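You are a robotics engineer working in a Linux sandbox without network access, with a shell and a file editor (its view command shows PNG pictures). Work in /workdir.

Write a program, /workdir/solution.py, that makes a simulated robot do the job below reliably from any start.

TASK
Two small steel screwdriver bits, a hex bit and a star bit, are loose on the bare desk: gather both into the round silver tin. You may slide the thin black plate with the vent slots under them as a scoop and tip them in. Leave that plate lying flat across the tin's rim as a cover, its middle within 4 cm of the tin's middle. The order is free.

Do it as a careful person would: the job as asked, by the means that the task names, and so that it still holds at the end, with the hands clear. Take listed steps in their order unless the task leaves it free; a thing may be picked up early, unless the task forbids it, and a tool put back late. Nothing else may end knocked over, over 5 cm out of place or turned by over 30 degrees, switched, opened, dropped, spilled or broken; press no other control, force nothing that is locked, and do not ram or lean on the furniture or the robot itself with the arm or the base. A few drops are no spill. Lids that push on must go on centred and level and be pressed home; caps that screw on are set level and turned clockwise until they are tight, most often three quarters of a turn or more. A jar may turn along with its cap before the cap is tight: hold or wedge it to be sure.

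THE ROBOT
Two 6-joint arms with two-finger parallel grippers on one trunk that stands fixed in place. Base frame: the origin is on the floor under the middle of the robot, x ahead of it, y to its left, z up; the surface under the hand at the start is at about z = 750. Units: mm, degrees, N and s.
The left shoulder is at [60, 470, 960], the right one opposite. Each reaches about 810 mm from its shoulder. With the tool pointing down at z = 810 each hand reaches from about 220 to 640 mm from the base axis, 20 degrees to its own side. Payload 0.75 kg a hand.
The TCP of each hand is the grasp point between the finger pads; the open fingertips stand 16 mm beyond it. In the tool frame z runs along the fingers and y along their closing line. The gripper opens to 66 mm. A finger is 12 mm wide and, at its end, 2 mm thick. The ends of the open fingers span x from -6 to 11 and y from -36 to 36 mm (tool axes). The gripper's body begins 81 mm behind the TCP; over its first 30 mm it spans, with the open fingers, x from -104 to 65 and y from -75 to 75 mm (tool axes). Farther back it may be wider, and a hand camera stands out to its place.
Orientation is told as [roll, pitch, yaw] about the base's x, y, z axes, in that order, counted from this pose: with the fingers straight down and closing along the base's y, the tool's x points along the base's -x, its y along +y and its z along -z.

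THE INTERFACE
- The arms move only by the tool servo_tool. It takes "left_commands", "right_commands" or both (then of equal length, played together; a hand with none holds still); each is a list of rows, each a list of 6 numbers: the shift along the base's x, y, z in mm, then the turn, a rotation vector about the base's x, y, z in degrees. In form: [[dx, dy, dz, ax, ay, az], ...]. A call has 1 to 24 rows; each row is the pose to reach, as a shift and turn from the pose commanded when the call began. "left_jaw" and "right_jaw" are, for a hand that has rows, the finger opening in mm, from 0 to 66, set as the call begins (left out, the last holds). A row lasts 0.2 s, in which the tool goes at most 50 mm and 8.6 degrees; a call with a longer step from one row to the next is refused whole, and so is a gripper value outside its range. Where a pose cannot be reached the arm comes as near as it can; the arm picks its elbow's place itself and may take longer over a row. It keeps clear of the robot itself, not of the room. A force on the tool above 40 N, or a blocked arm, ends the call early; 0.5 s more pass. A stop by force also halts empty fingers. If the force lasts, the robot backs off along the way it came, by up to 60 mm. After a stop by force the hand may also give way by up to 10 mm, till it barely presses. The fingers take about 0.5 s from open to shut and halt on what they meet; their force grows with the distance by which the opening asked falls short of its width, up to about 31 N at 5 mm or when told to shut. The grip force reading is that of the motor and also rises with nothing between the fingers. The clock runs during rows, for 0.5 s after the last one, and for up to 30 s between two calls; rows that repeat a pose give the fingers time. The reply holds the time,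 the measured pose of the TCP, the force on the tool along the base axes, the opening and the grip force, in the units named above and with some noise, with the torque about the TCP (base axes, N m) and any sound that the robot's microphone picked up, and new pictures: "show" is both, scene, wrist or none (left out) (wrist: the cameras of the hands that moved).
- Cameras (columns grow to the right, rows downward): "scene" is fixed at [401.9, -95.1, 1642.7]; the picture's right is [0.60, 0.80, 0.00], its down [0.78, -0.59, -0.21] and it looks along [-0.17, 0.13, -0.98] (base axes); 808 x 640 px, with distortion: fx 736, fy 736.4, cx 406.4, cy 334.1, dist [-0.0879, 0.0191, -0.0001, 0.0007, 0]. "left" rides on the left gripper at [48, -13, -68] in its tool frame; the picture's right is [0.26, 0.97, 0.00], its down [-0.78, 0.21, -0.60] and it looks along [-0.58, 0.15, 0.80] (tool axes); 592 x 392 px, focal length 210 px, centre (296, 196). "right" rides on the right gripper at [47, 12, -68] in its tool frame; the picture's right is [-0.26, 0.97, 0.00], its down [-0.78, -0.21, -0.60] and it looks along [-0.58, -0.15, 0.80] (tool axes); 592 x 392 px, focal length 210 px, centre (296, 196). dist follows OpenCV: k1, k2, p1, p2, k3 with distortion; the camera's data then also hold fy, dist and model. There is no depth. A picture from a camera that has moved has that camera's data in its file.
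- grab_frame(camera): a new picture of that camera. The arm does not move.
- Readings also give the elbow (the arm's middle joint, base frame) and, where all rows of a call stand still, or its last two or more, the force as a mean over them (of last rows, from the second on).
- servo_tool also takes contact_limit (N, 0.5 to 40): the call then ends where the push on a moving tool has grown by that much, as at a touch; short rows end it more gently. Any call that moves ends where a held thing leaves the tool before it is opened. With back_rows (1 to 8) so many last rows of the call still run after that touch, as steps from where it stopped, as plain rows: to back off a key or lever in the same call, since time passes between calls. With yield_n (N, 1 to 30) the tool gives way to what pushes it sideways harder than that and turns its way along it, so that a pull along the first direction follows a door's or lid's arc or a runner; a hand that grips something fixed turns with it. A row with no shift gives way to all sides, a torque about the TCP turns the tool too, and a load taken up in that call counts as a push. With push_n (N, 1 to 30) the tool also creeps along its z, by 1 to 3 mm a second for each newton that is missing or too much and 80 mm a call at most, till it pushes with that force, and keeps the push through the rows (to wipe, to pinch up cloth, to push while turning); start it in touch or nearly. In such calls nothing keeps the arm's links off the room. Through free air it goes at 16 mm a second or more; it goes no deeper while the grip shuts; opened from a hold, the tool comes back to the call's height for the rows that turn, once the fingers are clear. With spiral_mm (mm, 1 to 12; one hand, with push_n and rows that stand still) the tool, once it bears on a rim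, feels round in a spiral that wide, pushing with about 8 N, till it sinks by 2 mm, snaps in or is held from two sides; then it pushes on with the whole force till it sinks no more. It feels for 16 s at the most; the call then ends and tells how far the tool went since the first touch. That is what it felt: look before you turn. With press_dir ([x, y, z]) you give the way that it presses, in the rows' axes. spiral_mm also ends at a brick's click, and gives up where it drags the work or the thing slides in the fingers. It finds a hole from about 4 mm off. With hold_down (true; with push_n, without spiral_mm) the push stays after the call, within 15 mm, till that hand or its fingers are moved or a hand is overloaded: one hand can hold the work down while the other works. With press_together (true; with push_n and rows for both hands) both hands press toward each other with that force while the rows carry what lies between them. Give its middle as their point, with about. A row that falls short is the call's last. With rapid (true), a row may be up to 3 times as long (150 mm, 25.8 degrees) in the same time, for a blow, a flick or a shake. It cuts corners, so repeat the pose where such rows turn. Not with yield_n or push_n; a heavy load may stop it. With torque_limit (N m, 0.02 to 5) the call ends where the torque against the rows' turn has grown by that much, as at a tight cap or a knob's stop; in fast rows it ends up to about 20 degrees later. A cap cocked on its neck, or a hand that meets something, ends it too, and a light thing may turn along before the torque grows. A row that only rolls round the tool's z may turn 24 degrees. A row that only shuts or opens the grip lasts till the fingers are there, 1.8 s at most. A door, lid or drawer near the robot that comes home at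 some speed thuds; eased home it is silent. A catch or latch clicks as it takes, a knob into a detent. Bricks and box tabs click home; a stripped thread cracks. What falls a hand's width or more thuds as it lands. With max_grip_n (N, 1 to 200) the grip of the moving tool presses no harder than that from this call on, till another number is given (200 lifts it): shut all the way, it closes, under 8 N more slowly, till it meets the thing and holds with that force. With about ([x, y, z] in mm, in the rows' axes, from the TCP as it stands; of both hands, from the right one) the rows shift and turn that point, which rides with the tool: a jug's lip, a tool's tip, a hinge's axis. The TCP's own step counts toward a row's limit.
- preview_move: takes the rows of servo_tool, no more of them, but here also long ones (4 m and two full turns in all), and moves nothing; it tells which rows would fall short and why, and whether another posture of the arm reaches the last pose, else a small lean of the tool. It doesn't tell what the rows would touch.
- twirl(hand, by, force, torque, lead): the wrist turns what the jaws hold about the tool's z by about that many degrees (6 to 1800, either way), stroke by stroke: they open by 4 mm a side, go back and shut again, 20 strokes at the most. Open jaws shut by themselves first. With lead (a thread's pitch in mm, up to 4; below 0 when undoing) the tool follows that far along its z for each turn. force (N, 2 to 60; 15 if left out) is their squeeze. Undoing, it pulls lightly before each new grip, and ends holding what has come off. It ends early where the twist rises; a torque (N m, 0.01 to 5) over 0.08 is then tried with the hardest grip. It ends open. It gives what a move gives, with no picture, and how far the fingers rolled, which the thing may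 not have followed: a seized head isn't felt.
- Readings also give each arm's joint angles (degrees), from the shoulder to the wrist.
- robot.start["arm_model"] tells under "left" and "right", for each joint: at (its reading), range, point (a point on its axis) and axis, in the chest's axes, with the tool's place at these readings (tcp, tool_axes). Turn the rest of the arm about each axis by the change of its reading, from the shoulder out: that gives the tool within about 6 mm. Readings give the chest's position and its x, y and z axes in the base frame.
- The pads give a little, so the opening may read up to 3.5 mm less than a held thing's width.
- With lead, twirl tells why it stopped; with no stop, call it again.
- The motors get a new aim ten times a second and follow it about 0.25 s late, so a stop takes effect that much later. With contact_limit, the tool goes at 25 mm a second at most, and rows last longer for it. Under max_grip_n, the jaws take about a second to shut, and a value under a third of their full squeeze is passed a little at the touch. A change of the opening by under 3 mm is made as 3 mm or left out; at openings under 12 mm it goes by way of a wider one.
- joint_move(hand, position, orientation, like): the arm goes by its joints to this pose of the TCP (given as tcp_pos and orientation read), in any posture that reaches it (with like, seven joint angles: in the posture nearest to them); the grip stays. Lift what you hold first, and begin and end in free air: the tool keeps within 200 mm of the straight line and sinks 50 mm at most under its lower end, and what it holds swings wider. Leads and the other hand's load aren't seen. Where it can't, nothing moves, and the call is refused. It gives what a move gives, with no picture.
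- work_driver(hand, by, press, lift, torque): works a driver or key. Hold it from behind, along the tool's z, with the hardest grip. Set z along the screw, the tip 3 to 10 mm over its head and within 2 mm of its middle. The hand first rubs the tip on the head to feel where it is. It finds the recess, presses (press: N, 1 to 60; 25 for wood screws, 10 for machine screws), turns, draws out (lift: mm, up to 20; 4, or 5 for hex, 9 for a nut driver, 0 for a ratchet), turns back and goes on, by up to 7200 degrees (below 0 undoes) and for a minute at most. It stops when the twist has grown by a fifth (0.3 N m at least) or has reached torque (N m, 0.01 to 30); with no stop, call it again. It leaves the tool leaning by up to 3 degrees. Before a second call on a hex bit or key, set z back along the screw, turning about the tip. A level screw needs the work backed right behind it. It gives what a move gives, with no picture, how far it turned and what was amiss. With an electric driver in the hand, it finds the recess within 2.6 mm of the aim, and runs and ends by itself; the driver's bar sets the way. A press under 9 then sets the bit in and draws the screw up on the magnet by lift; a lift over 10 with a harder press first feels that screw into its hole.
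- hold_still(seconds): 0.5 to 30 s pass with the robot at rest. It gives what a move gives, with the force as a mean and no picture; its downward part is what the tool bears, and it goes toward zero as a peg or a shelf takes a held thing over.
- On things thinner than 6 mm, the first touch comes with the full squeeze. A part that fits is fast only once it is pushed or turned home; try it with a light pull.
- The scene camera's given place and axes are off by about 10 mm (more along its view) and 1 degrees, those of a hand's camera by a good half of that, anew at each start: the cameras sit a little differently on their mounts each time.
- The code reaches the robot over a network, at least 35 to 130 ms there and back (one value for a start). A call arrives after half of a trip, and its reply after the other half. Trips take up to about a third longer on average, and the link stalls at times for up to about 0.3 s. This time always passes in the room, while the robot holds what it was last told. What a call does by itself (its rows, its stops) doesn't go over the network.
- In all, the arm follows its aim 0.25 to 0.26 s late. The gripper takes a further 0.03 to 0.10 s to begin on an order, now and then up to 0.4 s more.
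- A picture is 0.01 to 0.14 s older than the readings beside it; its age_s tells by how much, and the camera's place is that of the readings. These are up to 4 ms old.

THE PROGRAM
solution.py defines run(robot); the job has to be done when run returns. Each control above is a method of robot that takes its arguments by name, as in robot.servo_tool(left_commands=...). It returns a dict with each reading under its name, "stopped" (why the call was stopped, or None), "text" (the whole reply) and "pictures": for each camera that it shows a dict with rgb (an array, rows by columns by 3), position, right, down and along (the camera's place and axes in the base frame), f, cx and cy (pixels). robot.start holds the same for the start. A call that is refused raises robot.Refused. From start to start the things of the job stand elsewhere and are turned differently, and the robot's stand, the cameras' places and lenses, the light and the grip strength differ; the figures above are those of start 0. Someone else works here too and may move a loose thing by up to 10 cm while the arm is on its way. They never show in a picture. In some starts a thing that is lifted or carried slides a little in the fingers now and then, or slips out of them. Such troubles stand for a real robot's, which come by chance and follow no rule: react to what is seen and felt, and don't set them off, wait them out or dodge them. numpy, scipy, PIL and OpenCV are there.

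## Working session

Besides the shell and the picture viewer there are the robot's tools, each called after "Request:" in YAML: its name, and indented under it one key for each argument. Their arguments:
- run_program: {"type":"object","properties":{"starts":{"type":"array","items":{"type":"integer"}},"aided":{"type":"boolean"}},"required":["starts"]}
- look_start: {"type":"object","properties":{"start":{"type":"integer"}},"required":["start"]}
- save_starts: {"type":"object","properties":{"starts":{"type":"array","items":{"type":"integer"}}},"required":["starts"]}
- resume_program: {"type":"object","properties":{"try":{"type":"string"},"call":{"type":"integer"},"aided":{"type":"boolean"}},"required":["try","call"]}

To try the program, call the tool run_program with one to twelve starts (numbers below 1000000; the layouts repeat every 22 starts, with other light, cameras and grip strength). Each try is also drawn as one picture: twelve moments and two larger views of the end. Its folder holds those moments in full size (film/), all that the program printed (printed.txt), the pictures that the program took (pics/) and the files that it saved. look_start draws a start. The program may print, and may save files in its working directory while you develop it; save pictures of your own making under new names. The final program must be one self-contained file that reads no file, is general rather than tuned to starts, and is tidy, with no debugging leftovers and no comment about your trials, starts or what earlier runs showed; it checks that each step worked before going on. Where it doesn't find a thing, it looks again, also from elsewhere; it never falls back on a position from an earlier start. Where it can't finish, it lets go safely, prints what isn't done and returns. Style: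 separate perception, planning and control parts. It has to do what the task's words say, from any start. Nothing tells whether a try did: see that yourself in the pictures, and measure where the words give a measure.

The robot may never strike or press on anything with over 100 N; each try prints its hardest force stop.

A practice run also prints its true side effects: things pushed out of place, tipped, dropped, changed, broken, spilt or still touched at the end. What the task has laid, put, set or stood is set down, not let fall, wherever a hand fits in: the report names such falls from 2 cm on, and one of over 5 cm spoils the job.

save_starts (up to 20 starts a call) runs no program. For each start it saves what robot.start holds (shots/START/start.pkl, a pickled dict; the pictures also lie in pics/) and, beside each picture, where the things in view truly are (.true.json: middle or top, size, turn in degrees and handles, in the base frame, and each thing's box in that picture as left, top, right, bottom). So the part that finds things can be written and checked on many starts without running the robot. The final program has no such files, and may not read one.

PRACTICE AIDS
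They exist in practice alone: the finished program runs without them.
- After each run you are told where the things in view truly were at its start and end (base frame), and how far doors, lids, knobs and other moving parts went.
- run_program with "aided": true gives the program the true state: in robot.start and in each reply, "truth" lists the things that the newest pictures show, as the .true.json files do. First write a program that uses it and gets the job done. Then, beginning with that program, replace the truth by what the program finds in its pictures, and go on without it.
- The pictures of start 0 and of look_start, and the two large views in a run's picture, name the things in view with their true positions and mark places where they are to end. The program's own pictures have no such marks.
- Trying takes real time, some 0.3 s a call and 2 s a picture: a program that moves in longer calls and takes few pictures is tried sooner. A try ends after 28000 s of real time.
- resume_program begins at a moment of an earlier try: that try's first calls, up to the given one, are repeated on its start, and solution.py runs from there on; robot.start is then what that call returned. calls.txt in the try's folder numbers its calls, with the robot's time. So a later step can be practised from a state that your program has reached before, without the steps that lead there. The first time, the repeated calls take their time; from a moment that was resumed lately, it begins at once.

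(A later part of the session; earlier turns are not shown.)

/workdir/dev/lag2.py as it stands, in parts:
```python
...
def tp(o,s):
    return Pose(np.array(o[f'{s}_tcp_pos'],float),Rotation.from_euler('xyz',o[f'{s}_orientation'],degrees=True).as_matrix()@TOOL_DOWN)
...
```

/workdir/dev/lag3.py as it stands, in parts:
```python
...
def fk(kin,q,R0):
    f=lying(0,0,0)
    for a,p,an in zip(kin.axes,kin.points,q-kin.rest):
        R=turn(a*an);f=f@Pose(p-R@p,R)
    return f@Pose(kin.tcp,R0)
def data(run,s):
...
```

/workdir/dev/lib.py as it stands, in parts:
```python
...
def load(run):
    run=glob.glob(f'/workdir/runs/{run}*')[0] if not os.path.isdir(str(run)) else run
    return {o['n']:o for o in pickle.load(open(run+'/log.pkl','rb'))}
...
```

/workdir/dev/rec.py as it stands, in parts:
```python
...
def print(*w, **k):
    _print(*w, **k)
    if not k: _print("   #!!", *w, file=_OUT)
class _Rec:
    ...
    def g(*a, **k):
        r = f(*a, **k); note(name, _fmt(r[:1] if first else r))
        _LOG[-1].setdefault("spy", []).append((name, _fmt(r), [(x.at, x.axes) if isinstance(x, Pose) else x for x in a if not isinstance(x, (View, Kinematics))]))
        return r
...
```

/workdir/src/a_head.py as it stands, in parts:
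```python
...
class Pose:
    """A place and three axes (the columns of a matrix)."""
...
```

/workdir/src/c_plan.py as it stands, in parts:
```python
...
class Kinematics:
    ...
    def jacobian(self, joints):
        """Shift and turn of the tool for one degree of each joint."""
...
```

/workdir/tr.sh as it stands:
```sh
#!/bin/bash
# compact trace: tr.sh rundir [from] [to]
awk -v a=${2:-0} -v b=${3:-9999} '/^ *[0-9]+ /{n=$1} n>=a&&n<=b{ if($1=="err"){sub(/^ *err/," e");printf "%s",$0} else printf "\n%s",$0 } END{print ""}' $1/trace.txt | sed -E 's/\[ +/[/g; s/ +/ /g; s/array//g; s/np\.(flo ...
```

View /workdir/runs/010_start0/film.png

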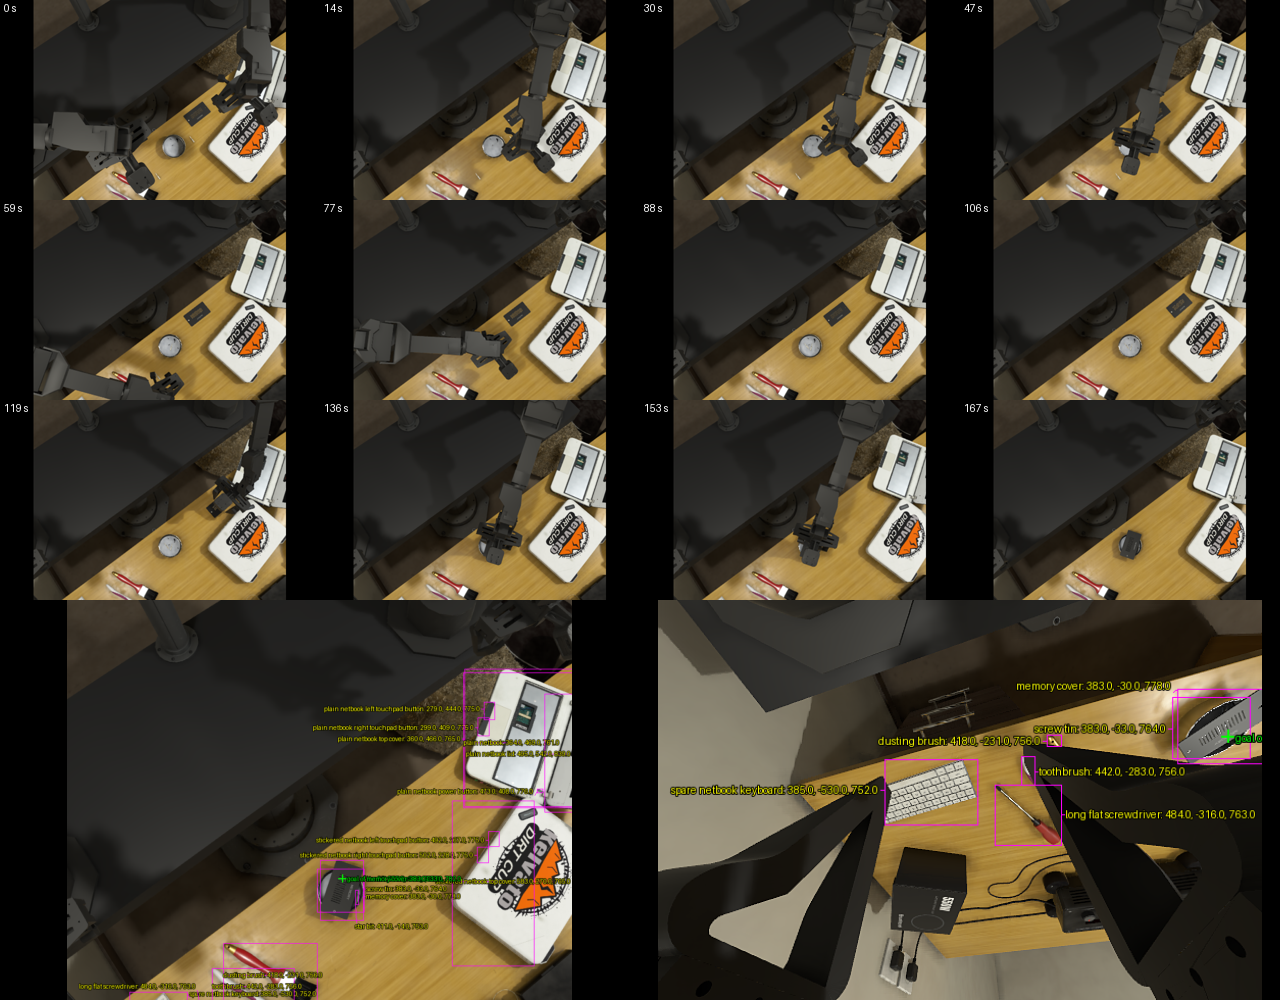

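```bash
cd /workdir && ./tr.sh runs/010_start0 1 49 | cut -c1-150 | sed -E 's/ o\[[^]]*\]//; s/ g[0-9]+//; s/(e \[[^ ]+ [^ ]+ [^ ]+) [^]]*\]/\1]/g'; echo; ./tr.sh runs/010_start21 52 97 | cut -c1-150| sed -E 's/ g[0-9]+//; s/(e \[[^ ]+ [^ ]+ [^ ]+) [^]]*\]/\1]/g'
```

```text
 1 l t4 p[230.4 389.3 1018.1] Fz5.0 w66.0 e [0.4 -0.9 -1.9]
 2 r t7 p[229.5 -388.9 1019. ] Fz3.9 w66.0 e [-0.3 1.1 -1.]
 3 picture scene
 # find_tin [410. -40. 777.] y0 s0.98
 # find_bits [[432.5 33.7 752. ] y0 s0.40; [463.5 -153.9 752. ] y1 s0.35; [314. 336.7 752. ] y-90 s0.18; [316.3 324.1 752. ] y102 s0.16]
 # plan_bit_grasps [G(e0 p-6 r0 o20.0 c4.3)]
 # plan_bit_grasps [G(e0 p-16 r10 o13.0 c13.6)]
 # plan_bit_grasps [G(e0 p-6 r0 o20.0 c4.3)]
 4 l t14 p[440.4 37.4 848.2] Fz-1.0 w66.0 e [-0.9 3.7 -3.7]
 5 l t15 p[442.7 32.4 823.3] Fz6.0 w66.0 e [1.4 -1.3 1.4]
 6 picture left
 # find_bits [[420.3 42.6 752. ] y0 s0.42; [508.7 85.3 752. ] y94 s0.07]
 # find_tin [396. -28. 777.] y0 s0.32
 # fit_rim [396.5 -30.1 770.1] y0 n[-3.3 0.3] 52/55
 # plan_bit_grasps [G(e0 p-6 r0 o20.0 c4.2)]
 7 l t17 p[430.1 40.8 792.9] Fz-5.3 w20.1 e [1.1 -1.8 2.]
 8 l t18 p[428.2 41.7 790.8] Fz-6.0 w20.1 e [-0.8 -0.9 -0.1]
 9 picture left
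 # find_bits [[417.7 42. 752. ] y-0 s0.38]
 10 l t19 p[425.3 45.6 773.3] Fz4.1 w20.1 e [-1.2 3.7 -4.6]
 11 l t20 p[427.1 39.7 780.4] Fz-7.6 w20.1 e [0.6 -2.2 2.5]
 12 l t21 p[426.8 42.4 777.7] Fz-4.6 w20.1 e [0.3 0.5 -0.2]
 13 picture left
 # find_bits [[416.8 41.7 752. ] y-1 s0.14]
 14 l t23 p[424.8 42.4 771.1] Fz5.1 w20.1 e [-0.7 0.8 0.2]
 15 l t24 p[425.2 41.6 769.6] Fz4.3 w20.1 e [0.4 -0.8 1.]
 16 l t24 p[425. 42. 767.3] Fz5.4 w20.1 e [-0.2 0.4 0.2]
 17 l t26 p[424.6 42. 765.8] Fz9.2 w20.2 e [-0.4 0. 1.]
 18 l t26 p[424.7 41.8 765.7] Fz12.5 w20.6 e [0.1 -0.2 2.4]
 19 l t28 p[426.4 42.8 765.7] Fz11.2 w3.0 
 20 l t30 p[424.9 41.9 802. ] Fz-9.1 w2.9 e [-1.5 -0.9 -3.7]
 21 l t31 p[425.7 42. 805.1] Fz-8.1 w2.9 e [-0.7 -0.8 -0.6]
 22 l t32 p[420.7 16.8 809. ] Fz-0.8 w2.9 e [1.5 -1.1 3.4]
 23 l t34 p[411.5 -1.9 793.7] Fz4.5 w2.9 e [-1.3 4.3 -12.3]
 24 l t36 p[404.3 -30.5 802.4] Fz1.7 w2.9 e [-2. -0.1 -4.1]
 25 l t37 p[406.5 -30.9 810.4] Fz-8.7 w2.9 e [0.2 -0.5 3.9]
 26 l t38 p[406.3 -30.8 806. ] Fz2.9 w2.9 e [-0. -0.4 -0.5]
 27 picture left
 # find_tin [384.5 -44.1 775.8] y0 s0.38
 # fit_rim [382. -42.2 772.2] y-0 n[-0.9 -0.2] 60/60
 28 l t39 p[393.2 -41.3 806. ] Fz1.6 w2.9 e [1.3 1.1 -0.5]
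 29 picture left
 # find_tin [382. -42.2 775.8] y0 s0.41
 # fit_rim [382.1 -42.7 773.2] y0 n[-1.6 0.1] 73/74
 30 l t41 p[392.2 -43.4 772.4] Fz3.9 w2.9 e [0.2 -0.5 0.5]
 31 l t43 p[391.8 -44.6 772. ] Fz4.1 w14.8 
 32 l t45 p[391.2 -45.9 837.3] Fz-9.2 w14.8 e [-0.6 -1.3 0.8]
 33 l t46 p[391.2 -46.7 840. ] Fz-6.9 w66.0 
 34 picture left
 # find_tin [388.1 -40.7 775.8] y0 s0.75
 # fit_rim [385.4 -38.6 777. ] y-0 n[-2.3 -0.9] 97/101
 # count_bits_in_tin 2
 35 l t50 p[312.2 171.8 927.7] Fz-2.8 w66.0 e [1.6 0.1 -2.3]
 36 l t53 p[229.4 389.5 1019.3] Fz5.0 w66.0 e [-0.6 -0.7 -0.7] e [-0.6 -0.7 -0.7]
 37 picture scene
 # find_tin [402. -50. 777.] y0 s0.99
 # find_bits [[463.3 -153.9 752. ] y1 s0.36; [313.9 336.8 752. ] y-91 s0.18; [315.1 321.8 752. ] y-56 s0.16; [308.5 328.3 752. ] y58 s0.13; [241.1 380
 # plan_bit_grasps []
 # plan_bit_grasps [G(e0 p4 r0 o20.0 c2.6)]
 # plan_bit_grasps [G(e0 p4 r0 o20.0 c2.6)]
 38 r t60 p[472.9 -156.4 847.2] Fz-0.4 w66.0 e [-0.2 -2.7 -3.3]
 39 r t61 p[473.9 -152.4 821. ] Fz5.2 w66.0 e [0.8 1.3 0.5]
 40 picture right
 # find_bits [[446.3 -141.6 752. ] y2 s0.38]
 # find_tin None
 # fit_rim None
 # plan_bit_grasps [G(e0 p4 r0 o20.0 c2.6)]
 41 r t62 p[455.9 -141.8 790.6] Fz4.7 w19.9 e [-0.2 -0.6 1.1]
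 42 picture right
 # find_bits [[447. -141.1 752. ] y2 s0.40]
 43 r t64 p[455.5 -141.4 775.5] Fz4.3 w19.9 e [-1.4 -0.7 -1.]
 44 picture right
 # find_bits [[447. -141.1 752. ] y3 s0.28]
 45 r t65 p[458.3 -139.5 770. ] Fz4.4 w19.9 e [1.4 1.1 0.5]
 46 r t66 p[458.9 -139. 768. ] Fz3.9 w19.9 e [0.6 0.5 0.5]
 47 r t67 p[459.2 -138.6 767.2] Fz7.1 w19.9 e [0.3 0.4 1.7]
 48 r t68 p[459.2 -138.4 767.2] Fz11.1 w20.2 e [0. 0.2 2.5]
 49 r t70 p[460.5 -140.5 767.1] Fz9.4 w2.9 


 52 picture scene
 # find_plate [348. 138. 751.5] y90 s1.00
 # find_tin [396. -4. 777.] y0 s1.00
 # plan_plate_pitch -10
 # plan_plate_pitch -35
 53 l t85 p[345.3 137. 851.9] o[-0.4 -9.7 -89.5] Fz2.1 w66.1 e [-2.7 2.7 -0.4]
 54 l t86 p[349.9 132.7 822.8] o[0.2 -10. -90. ] Fz5.9 w66.1 e [1.9 -1.6 0.5]
 55 picture left
 # find_plate [356. 138. 754.6] y90 s0.98
 # fit_plate [355.6 139.8 753.8]] 138/138
 # find_plate [350. 160. 781.6] y96 s0.43
 # fit_plate [355.5 139.9 753.9]] 138/138
 56 l t88 p[355.5 136.4 789.8] o[-1.5 -11.3 -88.8] Fz5.9 w66.1 e [-0.6 -0.1 0.1]
 57 l t89 p[355.7 136.7 789.3] o[-1.7 -11.5 -88.2] Fz5.2 w66.1 e [-0.4 0.2 -0.4]
 58 picture left
 # fit_plate None
 #!! Trying again: the plate is no longer where it was.
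 59 l t92 p[358.1 136.3 843.2] o[-1.6 -11.5 -88. ] Fz-9.6 w66.1 e [2.4 -0.4 1.7]
 60 l t96 p[228.9 387.2 1017.1] o[0.3 -0.1 -0.1] Fz-8.8 w66.1 e [-1.2 -2.8 -2.9]
 61 picture scene
 # find_plate [406. 198. 751.5] y90 s1.00
 # find_tin [396. -4. 777.] y0 s1.00
 # plan_plate_pitch -10
 # plan_plate_pitch None
 62 l t102 p[405.2 197.7 853.1] o[-0.4 -9.9 -89.4] Fz1.7 w66.1 e [-0.8 3.4 0.8]
 63 l t103 p[406.6 191.9 823.4] o[0.2 -10.1 -90.4] Fz6.5 w66.1 e [0.6 -2.4 1.1]
 64 picture left
 # find_plate [404. 192. 754.6] y90 s0.99
 # fit_plate [405.7 191. 754.3]] 138/138
 # find_plate [404. 198. 781.6] y96 s0.44
 # fit_plate [405.7 191. 754.3]] 138/138
 65 l t106 p[405.6 187.9 788.8] o[-1.9 -11.9 -88.9] Fz4.6 w66.1 e [-0.6 0.1 -1.4]
 66 picture left
 # fit_plate [407.6 192.6 754.7]] 137/138
 67 l t107 p[408.1 187.5 782. ] o[-0.9 -12.3 -88.7] Fz12.9 w65.0 e [0.1 -1.9 5.4]
 68 l t108 p[407. 187.6 778. ] o[-1.3 -11.9 -89.4] Fz12.6 w65.0 e [-1. -1.8 1.4]
 69 l t109 p[406.1 187.7 776.3] o[-1.6 -11.8 -89. ] Fz11.8 w65.0 e [-1.9 -1.7 -0.3]
 70 l t110 p[407.5 188.5 776. ] o[-1.5 -11.7 -88.6] Fz5.1 w65.5 e [-0.5 -0.9 -0.6]
 71 picture left
 # fit_plate [408.2 193.4 754.1]] 138/138
 72 l t111 p[409.2 189.1 773.8] o[-1.3 -12. -88.5] Fz13.6 w65.0 e [1.7 0.6 0.3]
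 73 l t112 p[409.3 189.3 771.8] o[-1.2 -12.1 -88.5] Fz12.7 w65.0 e [0.1 0.2 0.5]
 74 l t113 p[409.8 189.6 769.7] o[-1.1 -12.2 -88.5] Fz16.7 w65.5 e [0.5 0.3 0.4]
 75 l t114 p[409.9 189.6 769.7] o[-1.1 -12.3 -88.5] Fz19.3 w65.5 e [0.1 0. 2.5]
 76 l t115 p[410.1 189.6 769.7] o[-1.1 -12.3 -88.5] Fz22.7 w65.5 e [0.2 0. 2.5]
 77 picture left
 # fit_plate [408.9 193.5 754.2]] 138/138
 # grip error [0.7 0.8 -0.4 0.2 -0.5 0.1]
 78 l t116 p[408.3 189.5 769.3] o[-1.5 -12.2 -88.1] Fz22.5 w54.2 
 79 picture left
 # fit_plate [407.7 193.4 754.3]] 116/116
 80 l t118 p[411.2 195.5 799.7] o[-1.8 -11.2 -87.9] Fz-10.6 w54.2 e [2.9 6. -10.1]
 81 l t120 p[409.9 189.7 810.9] o[-1.3 -12.5 -87.7] Fz-8.2 w54.2 e [1.6 0.2 1.1]
 82 l t121 p[404.7 140. 805.8] o[-1.7 -11.6 -79.5] Fz2.5 w54.2 e [-2.3 1.3 -4.6]
 83 l t123 p[404.1 88.1 808.3] o[-0.6 -10.9 -71.4] Fz1.0 w54.2 e [-0. 0.5 -1.6]
 84 l t124 p[401.5 37.4 809.5] o[-0.5 -10.9 -63.3] Fz0.8 w54.2 e [0.3 0.8 0.]
 85 l t126 p[397.5 -15. 807.9] o[0.1 -10.6 -54.8] Fz1.4 w54.2 e [-0.8 -0.5 -1.1]
 86 picture left
 # fit_plate [394.9 -11.4 793.2]] 92/116
 # find_tin [477.7 111. 778.6] y0 s0.19
 # fit_rim None
 # fit_rim [398.9 -8.3 778.9] y-0 n[3.9 0.8] 31/31
 87 l t127 p[400.9 -12.8 799.5] o[0. -10.1 -54.6] Fz1.6 w54.2 e [-0.8 -0.8 0.4]
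 88 l t128 p[401. -12. 796.9] o[-0.1 -9.9 -54.6] Fz3.3 w54.2 e [0.1 0.8 -0.1]
 89 l t129 p[402.2 -14.1 797.2] o[-0.1 -10.6 -54.6] Fz7.2 w54.2 e [1.2 -2.1 2.8]
 90 l t130 p[402.9 -14.9 796.4] o[-0.1 -10.9 -54.6] Fz7.9 w54.2 e [0.7 -0.8 1.7]
 91 picture left
 92 l t132 p[402.1 -13.6 791.2] o[-0.1 -10.4 -54.6] Fz2.7 w65.2 
 93 l t134 p[404.2 -16. 846.4] o[-0.2 -10.9 -54.6] Fz-8.6 w65.2 e [2.1 -2.4 7.4]
 94 l t135 p[401.9 -11.9 836.5] o[-0.1 -10.3 -54.7] Fz-1.7 w65.2 e [-0.2 1.7 -2.5]
 95 picture left
 96 l t140 p[229. 387.3 1022.9] o[0.2 -0.4 -0.1] Fz4.9 w65.2 e [-1.1 -2.7 2.9]
 97 picture scene
```

```bash
cd /workdir && cat > dev/lag4.py <<'E'
import sys;sys.path.insert(0,'/workdir/dev');args=sys.argv[1:];sys.argv=['',200]
from lag3 import *
def lags(run,s):
    D,ik,kin,R0=data(glob.glob(f'/workdir/runs/{run}*')[0],s)
    L=pickle.load(open(glob.glob(f'/workdir/runs/{run}*')[0]+'/log.pkl','rb'));st=L[0]
    q0=np.array(st[s+'_joint angles'])[kin.movable];P0=tp(st,s);q0=ik(P0,q0)
    reach=lambda q:np.degrees(np.linalg.norm(kin.jacobian(q)[:2,0]))
    C0=fk(kin,q0+np.array([0,-1.4*reach(q0)/500,0,0,0,0]),R0);dp=C0.at-P0.at;dR=P0.axes.T@C0.axes
    out=[]
    for d in D:
        lag=ik(Pose(d['C'].at+dp,d['C'].axes@dR),d['q'])-d['q'];r=reach(d['q'])/500
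        out.append((d['n'],d['q']-q0,lag,r));q0=d['q']
    return out
import glob
if __name__=='__main__':
  if len(args)>2:
    for n,dq,lag,r in lags(args[0],args[1]):
        if int(args[2])<=n<=int(args[3]):print(n,'dq',dq[:3],'lag',lag,'l2/r %.2f'%(lag[1]/r),'r %.2f'%r)
  else:
    for run in args:
      for s in ('left','right'):
        O=lags(run,s);dq=np.array([o[1] for o in O]);lag=np.array([o[2] for o in O]);r=np.array([o[3] for o in O]);lag[:,1]/=r
        up=[np.median(lag[(dq[:,j]>0.5)&(r>0.7),j]) for j in range(6)];dn=[np.median(lag[(dq[:,j]<-0.5)&(r>0.7),j]) for j in range(6)]
        print(run,s,'band',(np.array(up)-dn)/2,'centre',(np.array(up)+dn)/2)
E
python3 dev/lag4.py 010_start0 left 4 33; python3 dev/lag4.py 010_start0 010_start21 2>/dev/null;  python3 dev/lag4.py 010_start13 009_start1 2>/dev/null
```

```text
4 dq [24.87 82.86 -77.26] lag [ 0.29 -0.46 -0.90 -0.36  0.34  0.19] l2/r -0.40 r 1.15
5 dq [ 0.23  2.34  0.41] lag [ 0.26 -0.72  0.53 -0.21 -0.32  0.39] l2/r -0.62 r 1.16
7 dq [ 0.46 -1.29  8.61] lag [ 0.18 -3.34  0.80 -0.03 -0.42  0.22] l2/r -2.95 r 1.13
8 dq [-0.04 -0.13  0.65] lag [-0.05 -3.30  0.73  0.03 -0.29 -0.03] l2/r -2.92 r 1.13
10 dq [ 0.12  1.17  1.28] lag [ 0.20 -0.89  0.51 -0.09 -0.44 -0.09] l2/r -0.80 r 1.12
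11 dq [ 0.05 -0.27 -0.93] lag [ 0.21 -3.25 -0.30 -0.11 -0.30  0.02] l2/r -2.87 r 1.13
12 dq [-0.01 -0.01  0.59] lag [ 0.24 -2.18  0.46 -0.36 -0.21  0.27] l2/r -1.93 r 1.13
14 dq [ 0.21  0.60  0.16] lag [ 0.17 -0.74  0.50 -0.10 -0.50  0.24] l2/r -0.66 r 1.12
15 dq [ 0.03  0.13  0.06] lag [ 0.14 -0.62  0.46 -0.05 -0.30  0.19] l2/r -0.55 r 1.13
16 dq [-0.03  0.08  0.32] lag [ 0.17 -0.46  0.21 -0.13 -0.10  0.18] l2/r -0.41 r 1.13
17 dq [ 0.03  0.20 -0.09] lag [ 0.15 -0.40  0.31 -0.17 -0.39  0.32] l2/r -0.35 r 1.12
18 dq [ 0.00  0.06 -0.10] lag [ 0.14 -0.20  0.42 -0.18 -0.69  0.35] l2/r -0.18 r 1.13
19 dq [-0.12  0.03 -0.05] lag [ 0.27 -0.24  0.47  0.06 -0.66  0.36] l2/r -0.21 r 1.13
20 dq [ 0.12 -3.41 -0.76] lag [ 0.14 -3.10 -0.55  0.22  0.17 -0.13] l2/r -2.76 r 1.13
21 dq [-0.08 -0.20 -0.25] lag [-0.08 -3.26 -0.35 -0.18  0.04  0.30] l2/r -2.90 r 1.13
22 dq [ 1.66 -0.25  0.01] lag [ 0.19 -2.06  0.17 -0.00 -0.23 -0.10] l2/r -1.78 r 1.16
23 dq [ 1.48  2.02 -0.66] lag [ 0.33 -0.52 -0.07  0.04 -0.47 -0.35] l2/r -0.44 r 1.18
24 dq [ 1.00  0.56 -2.26] lag [ 0.20 -0.76 -0.39 -0.10 -0.14  0.12] l2/r -0.63 r 1.22
25 dq [ 0.01 -0.60 -0.36] lag [-0.08 -2.97 -0.97 -0.14  0.36  0.46] l2/r -2.44 r 1.22
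26 dq [-0.21  0.48 -0.09] lag [ 0.03 -0.73 -0.07 -0.29 -0.27  0.33] l2/r -0.60 r 1.22
28 dq [ 1.82  0.51 -1.03] lag [ 0.27 -0.85 -0.27 -0.31 -0.09  0.35] l2/r -0.70 r 1.22
30 dq [ 0.18  3.26  0.40] lag [ 0.19 -1.01  0.82  0.33 -0.81 -0.13] l2/r -0.83 r 1.22
31 dq [ 0.10  0.01  0.11] lag [ 0.08 -1.02  0.71  0.38 -0.38 -0.26] l2/r -0.84 r 1.22
32 dq [-0.00 -5.11 -3.13] lag [ 0.09 -3.63  0.17 -0.07 -0.43  0.16] l2/r -2.96 r 1.23
33 dq [-0.03 -0.17 -0.16] lag [ 0.11 -3.46  0.33 -0.30 -0.56  0.30] l2/r -2.82 r 1.23
010_start0 left band [ 0.19  1.07  0.43  0.02  0.20  0.17] centre [ 0.03 -1.68  0.08 -0.13 -0.10  0.13]
010_start0 right band [  nan  1.17  0.44   nan  0.21  0.10] centre [  nan -1.79  0.22   nan -0.25  0.01]
010_start21 left band [ 0.17  1.17  0.27  0.16  0.04  0.22] centre [ 0.01 -1.72  0.00  0.13 -0.13 -0.02]
010_start21 right band [ 0.11  1.15  0.26  0.24  0.04  0.04] centre [-0.04 -1.84  0.29  0.15 -0.32 -0.25]
010_start13 left band [ 0.14  1.04  0.41  0.18  0.23  0.20] centre [ 0.00 -1.62 -0.12  0.04  0.06 -0.03]
010_start13 right band [ 0.12  1.14  0.46  0.02  0.27  0.12] centre [-0.09 -1.84  0.19  0.09 -0.18 -0.00]
009_start1 left band [ 0.08  1.23  0.34  0.02  0.15  0.05] centre [ 0.00 -1.72 -0.15  0.04  0.11  0.13]
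009_start1 right band [ 0.10  1.16  0.39   nan  0.22  0.13] centre [ 0.10 -1.82  0.12   nan -0.11 -0.04]
```

```bash
cd /workdir && cat > tr.sh <<'E'
#!/bin/bash
# compact trace: tr.sh run [from] [to] [full]
d=$(ls -d /workdir/runs/$1* | head -1)
awk -v a=${2:-0} -v b=${3:-9999} '/^ *[0-9]+ /{n=$1} n>=a&&n<=b{ if($1=="err"){sub(/^ *err/," e");printf "%s",$0} else if($1=="#"){printf " %s",$0} else printf "\n%s",$0 } END{print ""}' $d/trace.txt | sed -E 's/\[ +/[/g; s/ +/ /g; s/ \]/]/g; s/\. / /g; s/\.\]/]/g; s/array//g; s/np\.(float|int)(64|32)//g; s/([0-9]\.[0-9]{2})[0-9]+/\1/g; s/(e \[[^ ]+ [^ ]+ [^ ]+) [^]]*\]/\1]/g; s/ g[01] / /; s/ t[0-9]+ / /' | if [ -z "$4" ]; then grep -E 'picture|#|stop|e \[[^ ]+ [^ ]+ -?([6-9]|[0-9]{2})' | cut -c1-260; else cut -c1-260; fi
E
./tr.sh 010_start13 45 203 | head -60
```

```text
 51 picture right # find_tin [339.7 -118.8 776.3] y0 s0.24 # fit_rim [338.3 -116.5 775.7] y0 n[-0.4 1.7] 58/63
 53 picture right # find_tin [338.3 -118.5 776.3] y0 s0.23 # fit_rim [339.2 -116.4 776.2] y0 n[-1 0.6] 57/61
 58 picture right # find_tin [343.2 -120.4 776.3] y0 s0.66 # fit_rim [340.8 -118 776.5] y-0 n[1.8 0.1] 111/114 # count_bits_in_tin 2
 60 picture scene # find_plate [332 122 751.5]] y0 s0.62 # plan_plate_pitch -25 # plan_plate_pitch -35
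 63 picture left # find_plate [346 132 753.6]] y96 n[4.4 0.8] 95/95 # find_plate [338 160 780.6]] y96 n[4.5 0.9] 95/95
 66 picture left # fit_plate [351.6 131.9 754.9]] 131/131
 70 picture left # fit_plate [352.5 131.5 754.9]] 132/132
 75 picture left # fit_plate [353.3 131.6 754.8]] 136/136 # grip error [-1 -0.6 -0.3 0.1 -0 0]
 77 picture left # fit_plate [352.2 130.4 754.9]] 119/119
 84 picture left # fit_plate [337.2 -100.5 791.1]] 87/119 # find_tin [336.2 -92 777.6] y0 s0.10 # fit_rim None # fit_rim None
 85 picture scene # find_tin [480 106 777] y0 s0.24
 91 picture left # fit_plate [479.4 105.2 792.8]] 108/119 # find_tin [500 156 777.6] y0 s0.15 # fit_rim [470 159 813.2] y-1 n[16.1 5] 25/28
 93 picture left # fit_plate [470.9 158.5 792]] 92/120 # find_tin [480 225 777.6] y0 s0.13 # fit_rim None # fit_rim None
 94 picture scene # find_tin [322 -112 777] y0 s0.46
101 picture left # fit_plate [322 -112 790.1]] y0 s0.11 # fit_rim [336 -99.9 775.6] y0 n[0.3 -0.6] 28/39
 #!! Trying again: the tin does not stay in place.
102 l p[328.9 -65.1 813.6] o[-0.8 -25.8 -69.4] Fz-4.6 w54.2 g25 e [1 -3.1 6.3]
115 picture scene # find_plate [330 122 751.5]] y0 s0.62 # plan_plate_pitch -25 # plan_plate_pitch -35
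118 picture left # find_plate [346 130 752.1]] y96 n[4.4 0.9] 95/95 # find_plate [338 158 779.1]] y96 n[4.4 1.1] 95/95
121 picture left # fit_plate [350.7 132.7 754.5]] 127/127
123 picture left # fit_plate [351.9 132.4 754.7]] 133/133
128 picture left # fit_plate [352.5 132 755.2]] 133/133 # grip error [0 0.5 -0.3 -0.1 0 0.2]
130 picture left # fit_plate [354.1 131.6 755]] 116/116
137 picture left # fit_plate [337.7 -100 791.9]] 85/116 # find_tin None # fit_rim None
138 picture scene # find_tin [480 106 777] y0 s0.23
144 picture left # fit_plate [479.1 106 792.8]] 106/116 # find_tin [504 174 777.7] y0 s0.16 # fit_rim [467.5 158.7 815.7] y-1 n[17.5 5.3] 24/28
146 picture left # fit_plate [466 157.4 791.5]] 96/117 # find_tin [481.5 226.7 777.7] y0 s0.15 # fit_rim None # fit_rim None
147 picture scene # find_tin [322 -112 777] y0 s0.46
154 picture left # fit_plate [322 -112 791.8]] 84/116 # find_tin [334 -96 777.7] y0 s0.11 # fit_rim [334.8 -99.8 776.4] y0 n[0.4 -0.1] 28/41
 #!! Trying again: the tin does not stay in place.
165 l p[352.5 135 834.5] o[-5.2 -25.7 -81.2] Fz-9.3 w65.2 e [-5.1 2.7 -6.6]
168 picture scene # find_plate [332 120 751.5]] y0 s0.62 # plan_plate_pitch -25 # plan_plate_pitch -30
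171 picture left # find_plate [348 130 752.2]] y96 n[4.4 0.8] 95/95 # find_plate [340 158 779.2]] y96 n[4.4 0.9] 95/95
173 picture left # fit_plate [351.8 131.2 754.6]] 129/129
178 picture left # fit_plate [352.6 131.1 754.9]] 129/129
184 picture left # fit_plate [353.6 131 754.9]] 129/129 # grip error [2.3 -1.1 -0.1 -0.4 -0.6 -0.2]
186 picture left # fit_plate [354.7 129.5 755]] 112/113
193 picture left # fit_plate [336.5 -99.6 791.8]] 78/111 # find_tin None # fit_rim [341.2 -102.8 776.2] y-0 n[3.3 1.7] 23/27
197 picture left
200 picture left
203 picture scene
```

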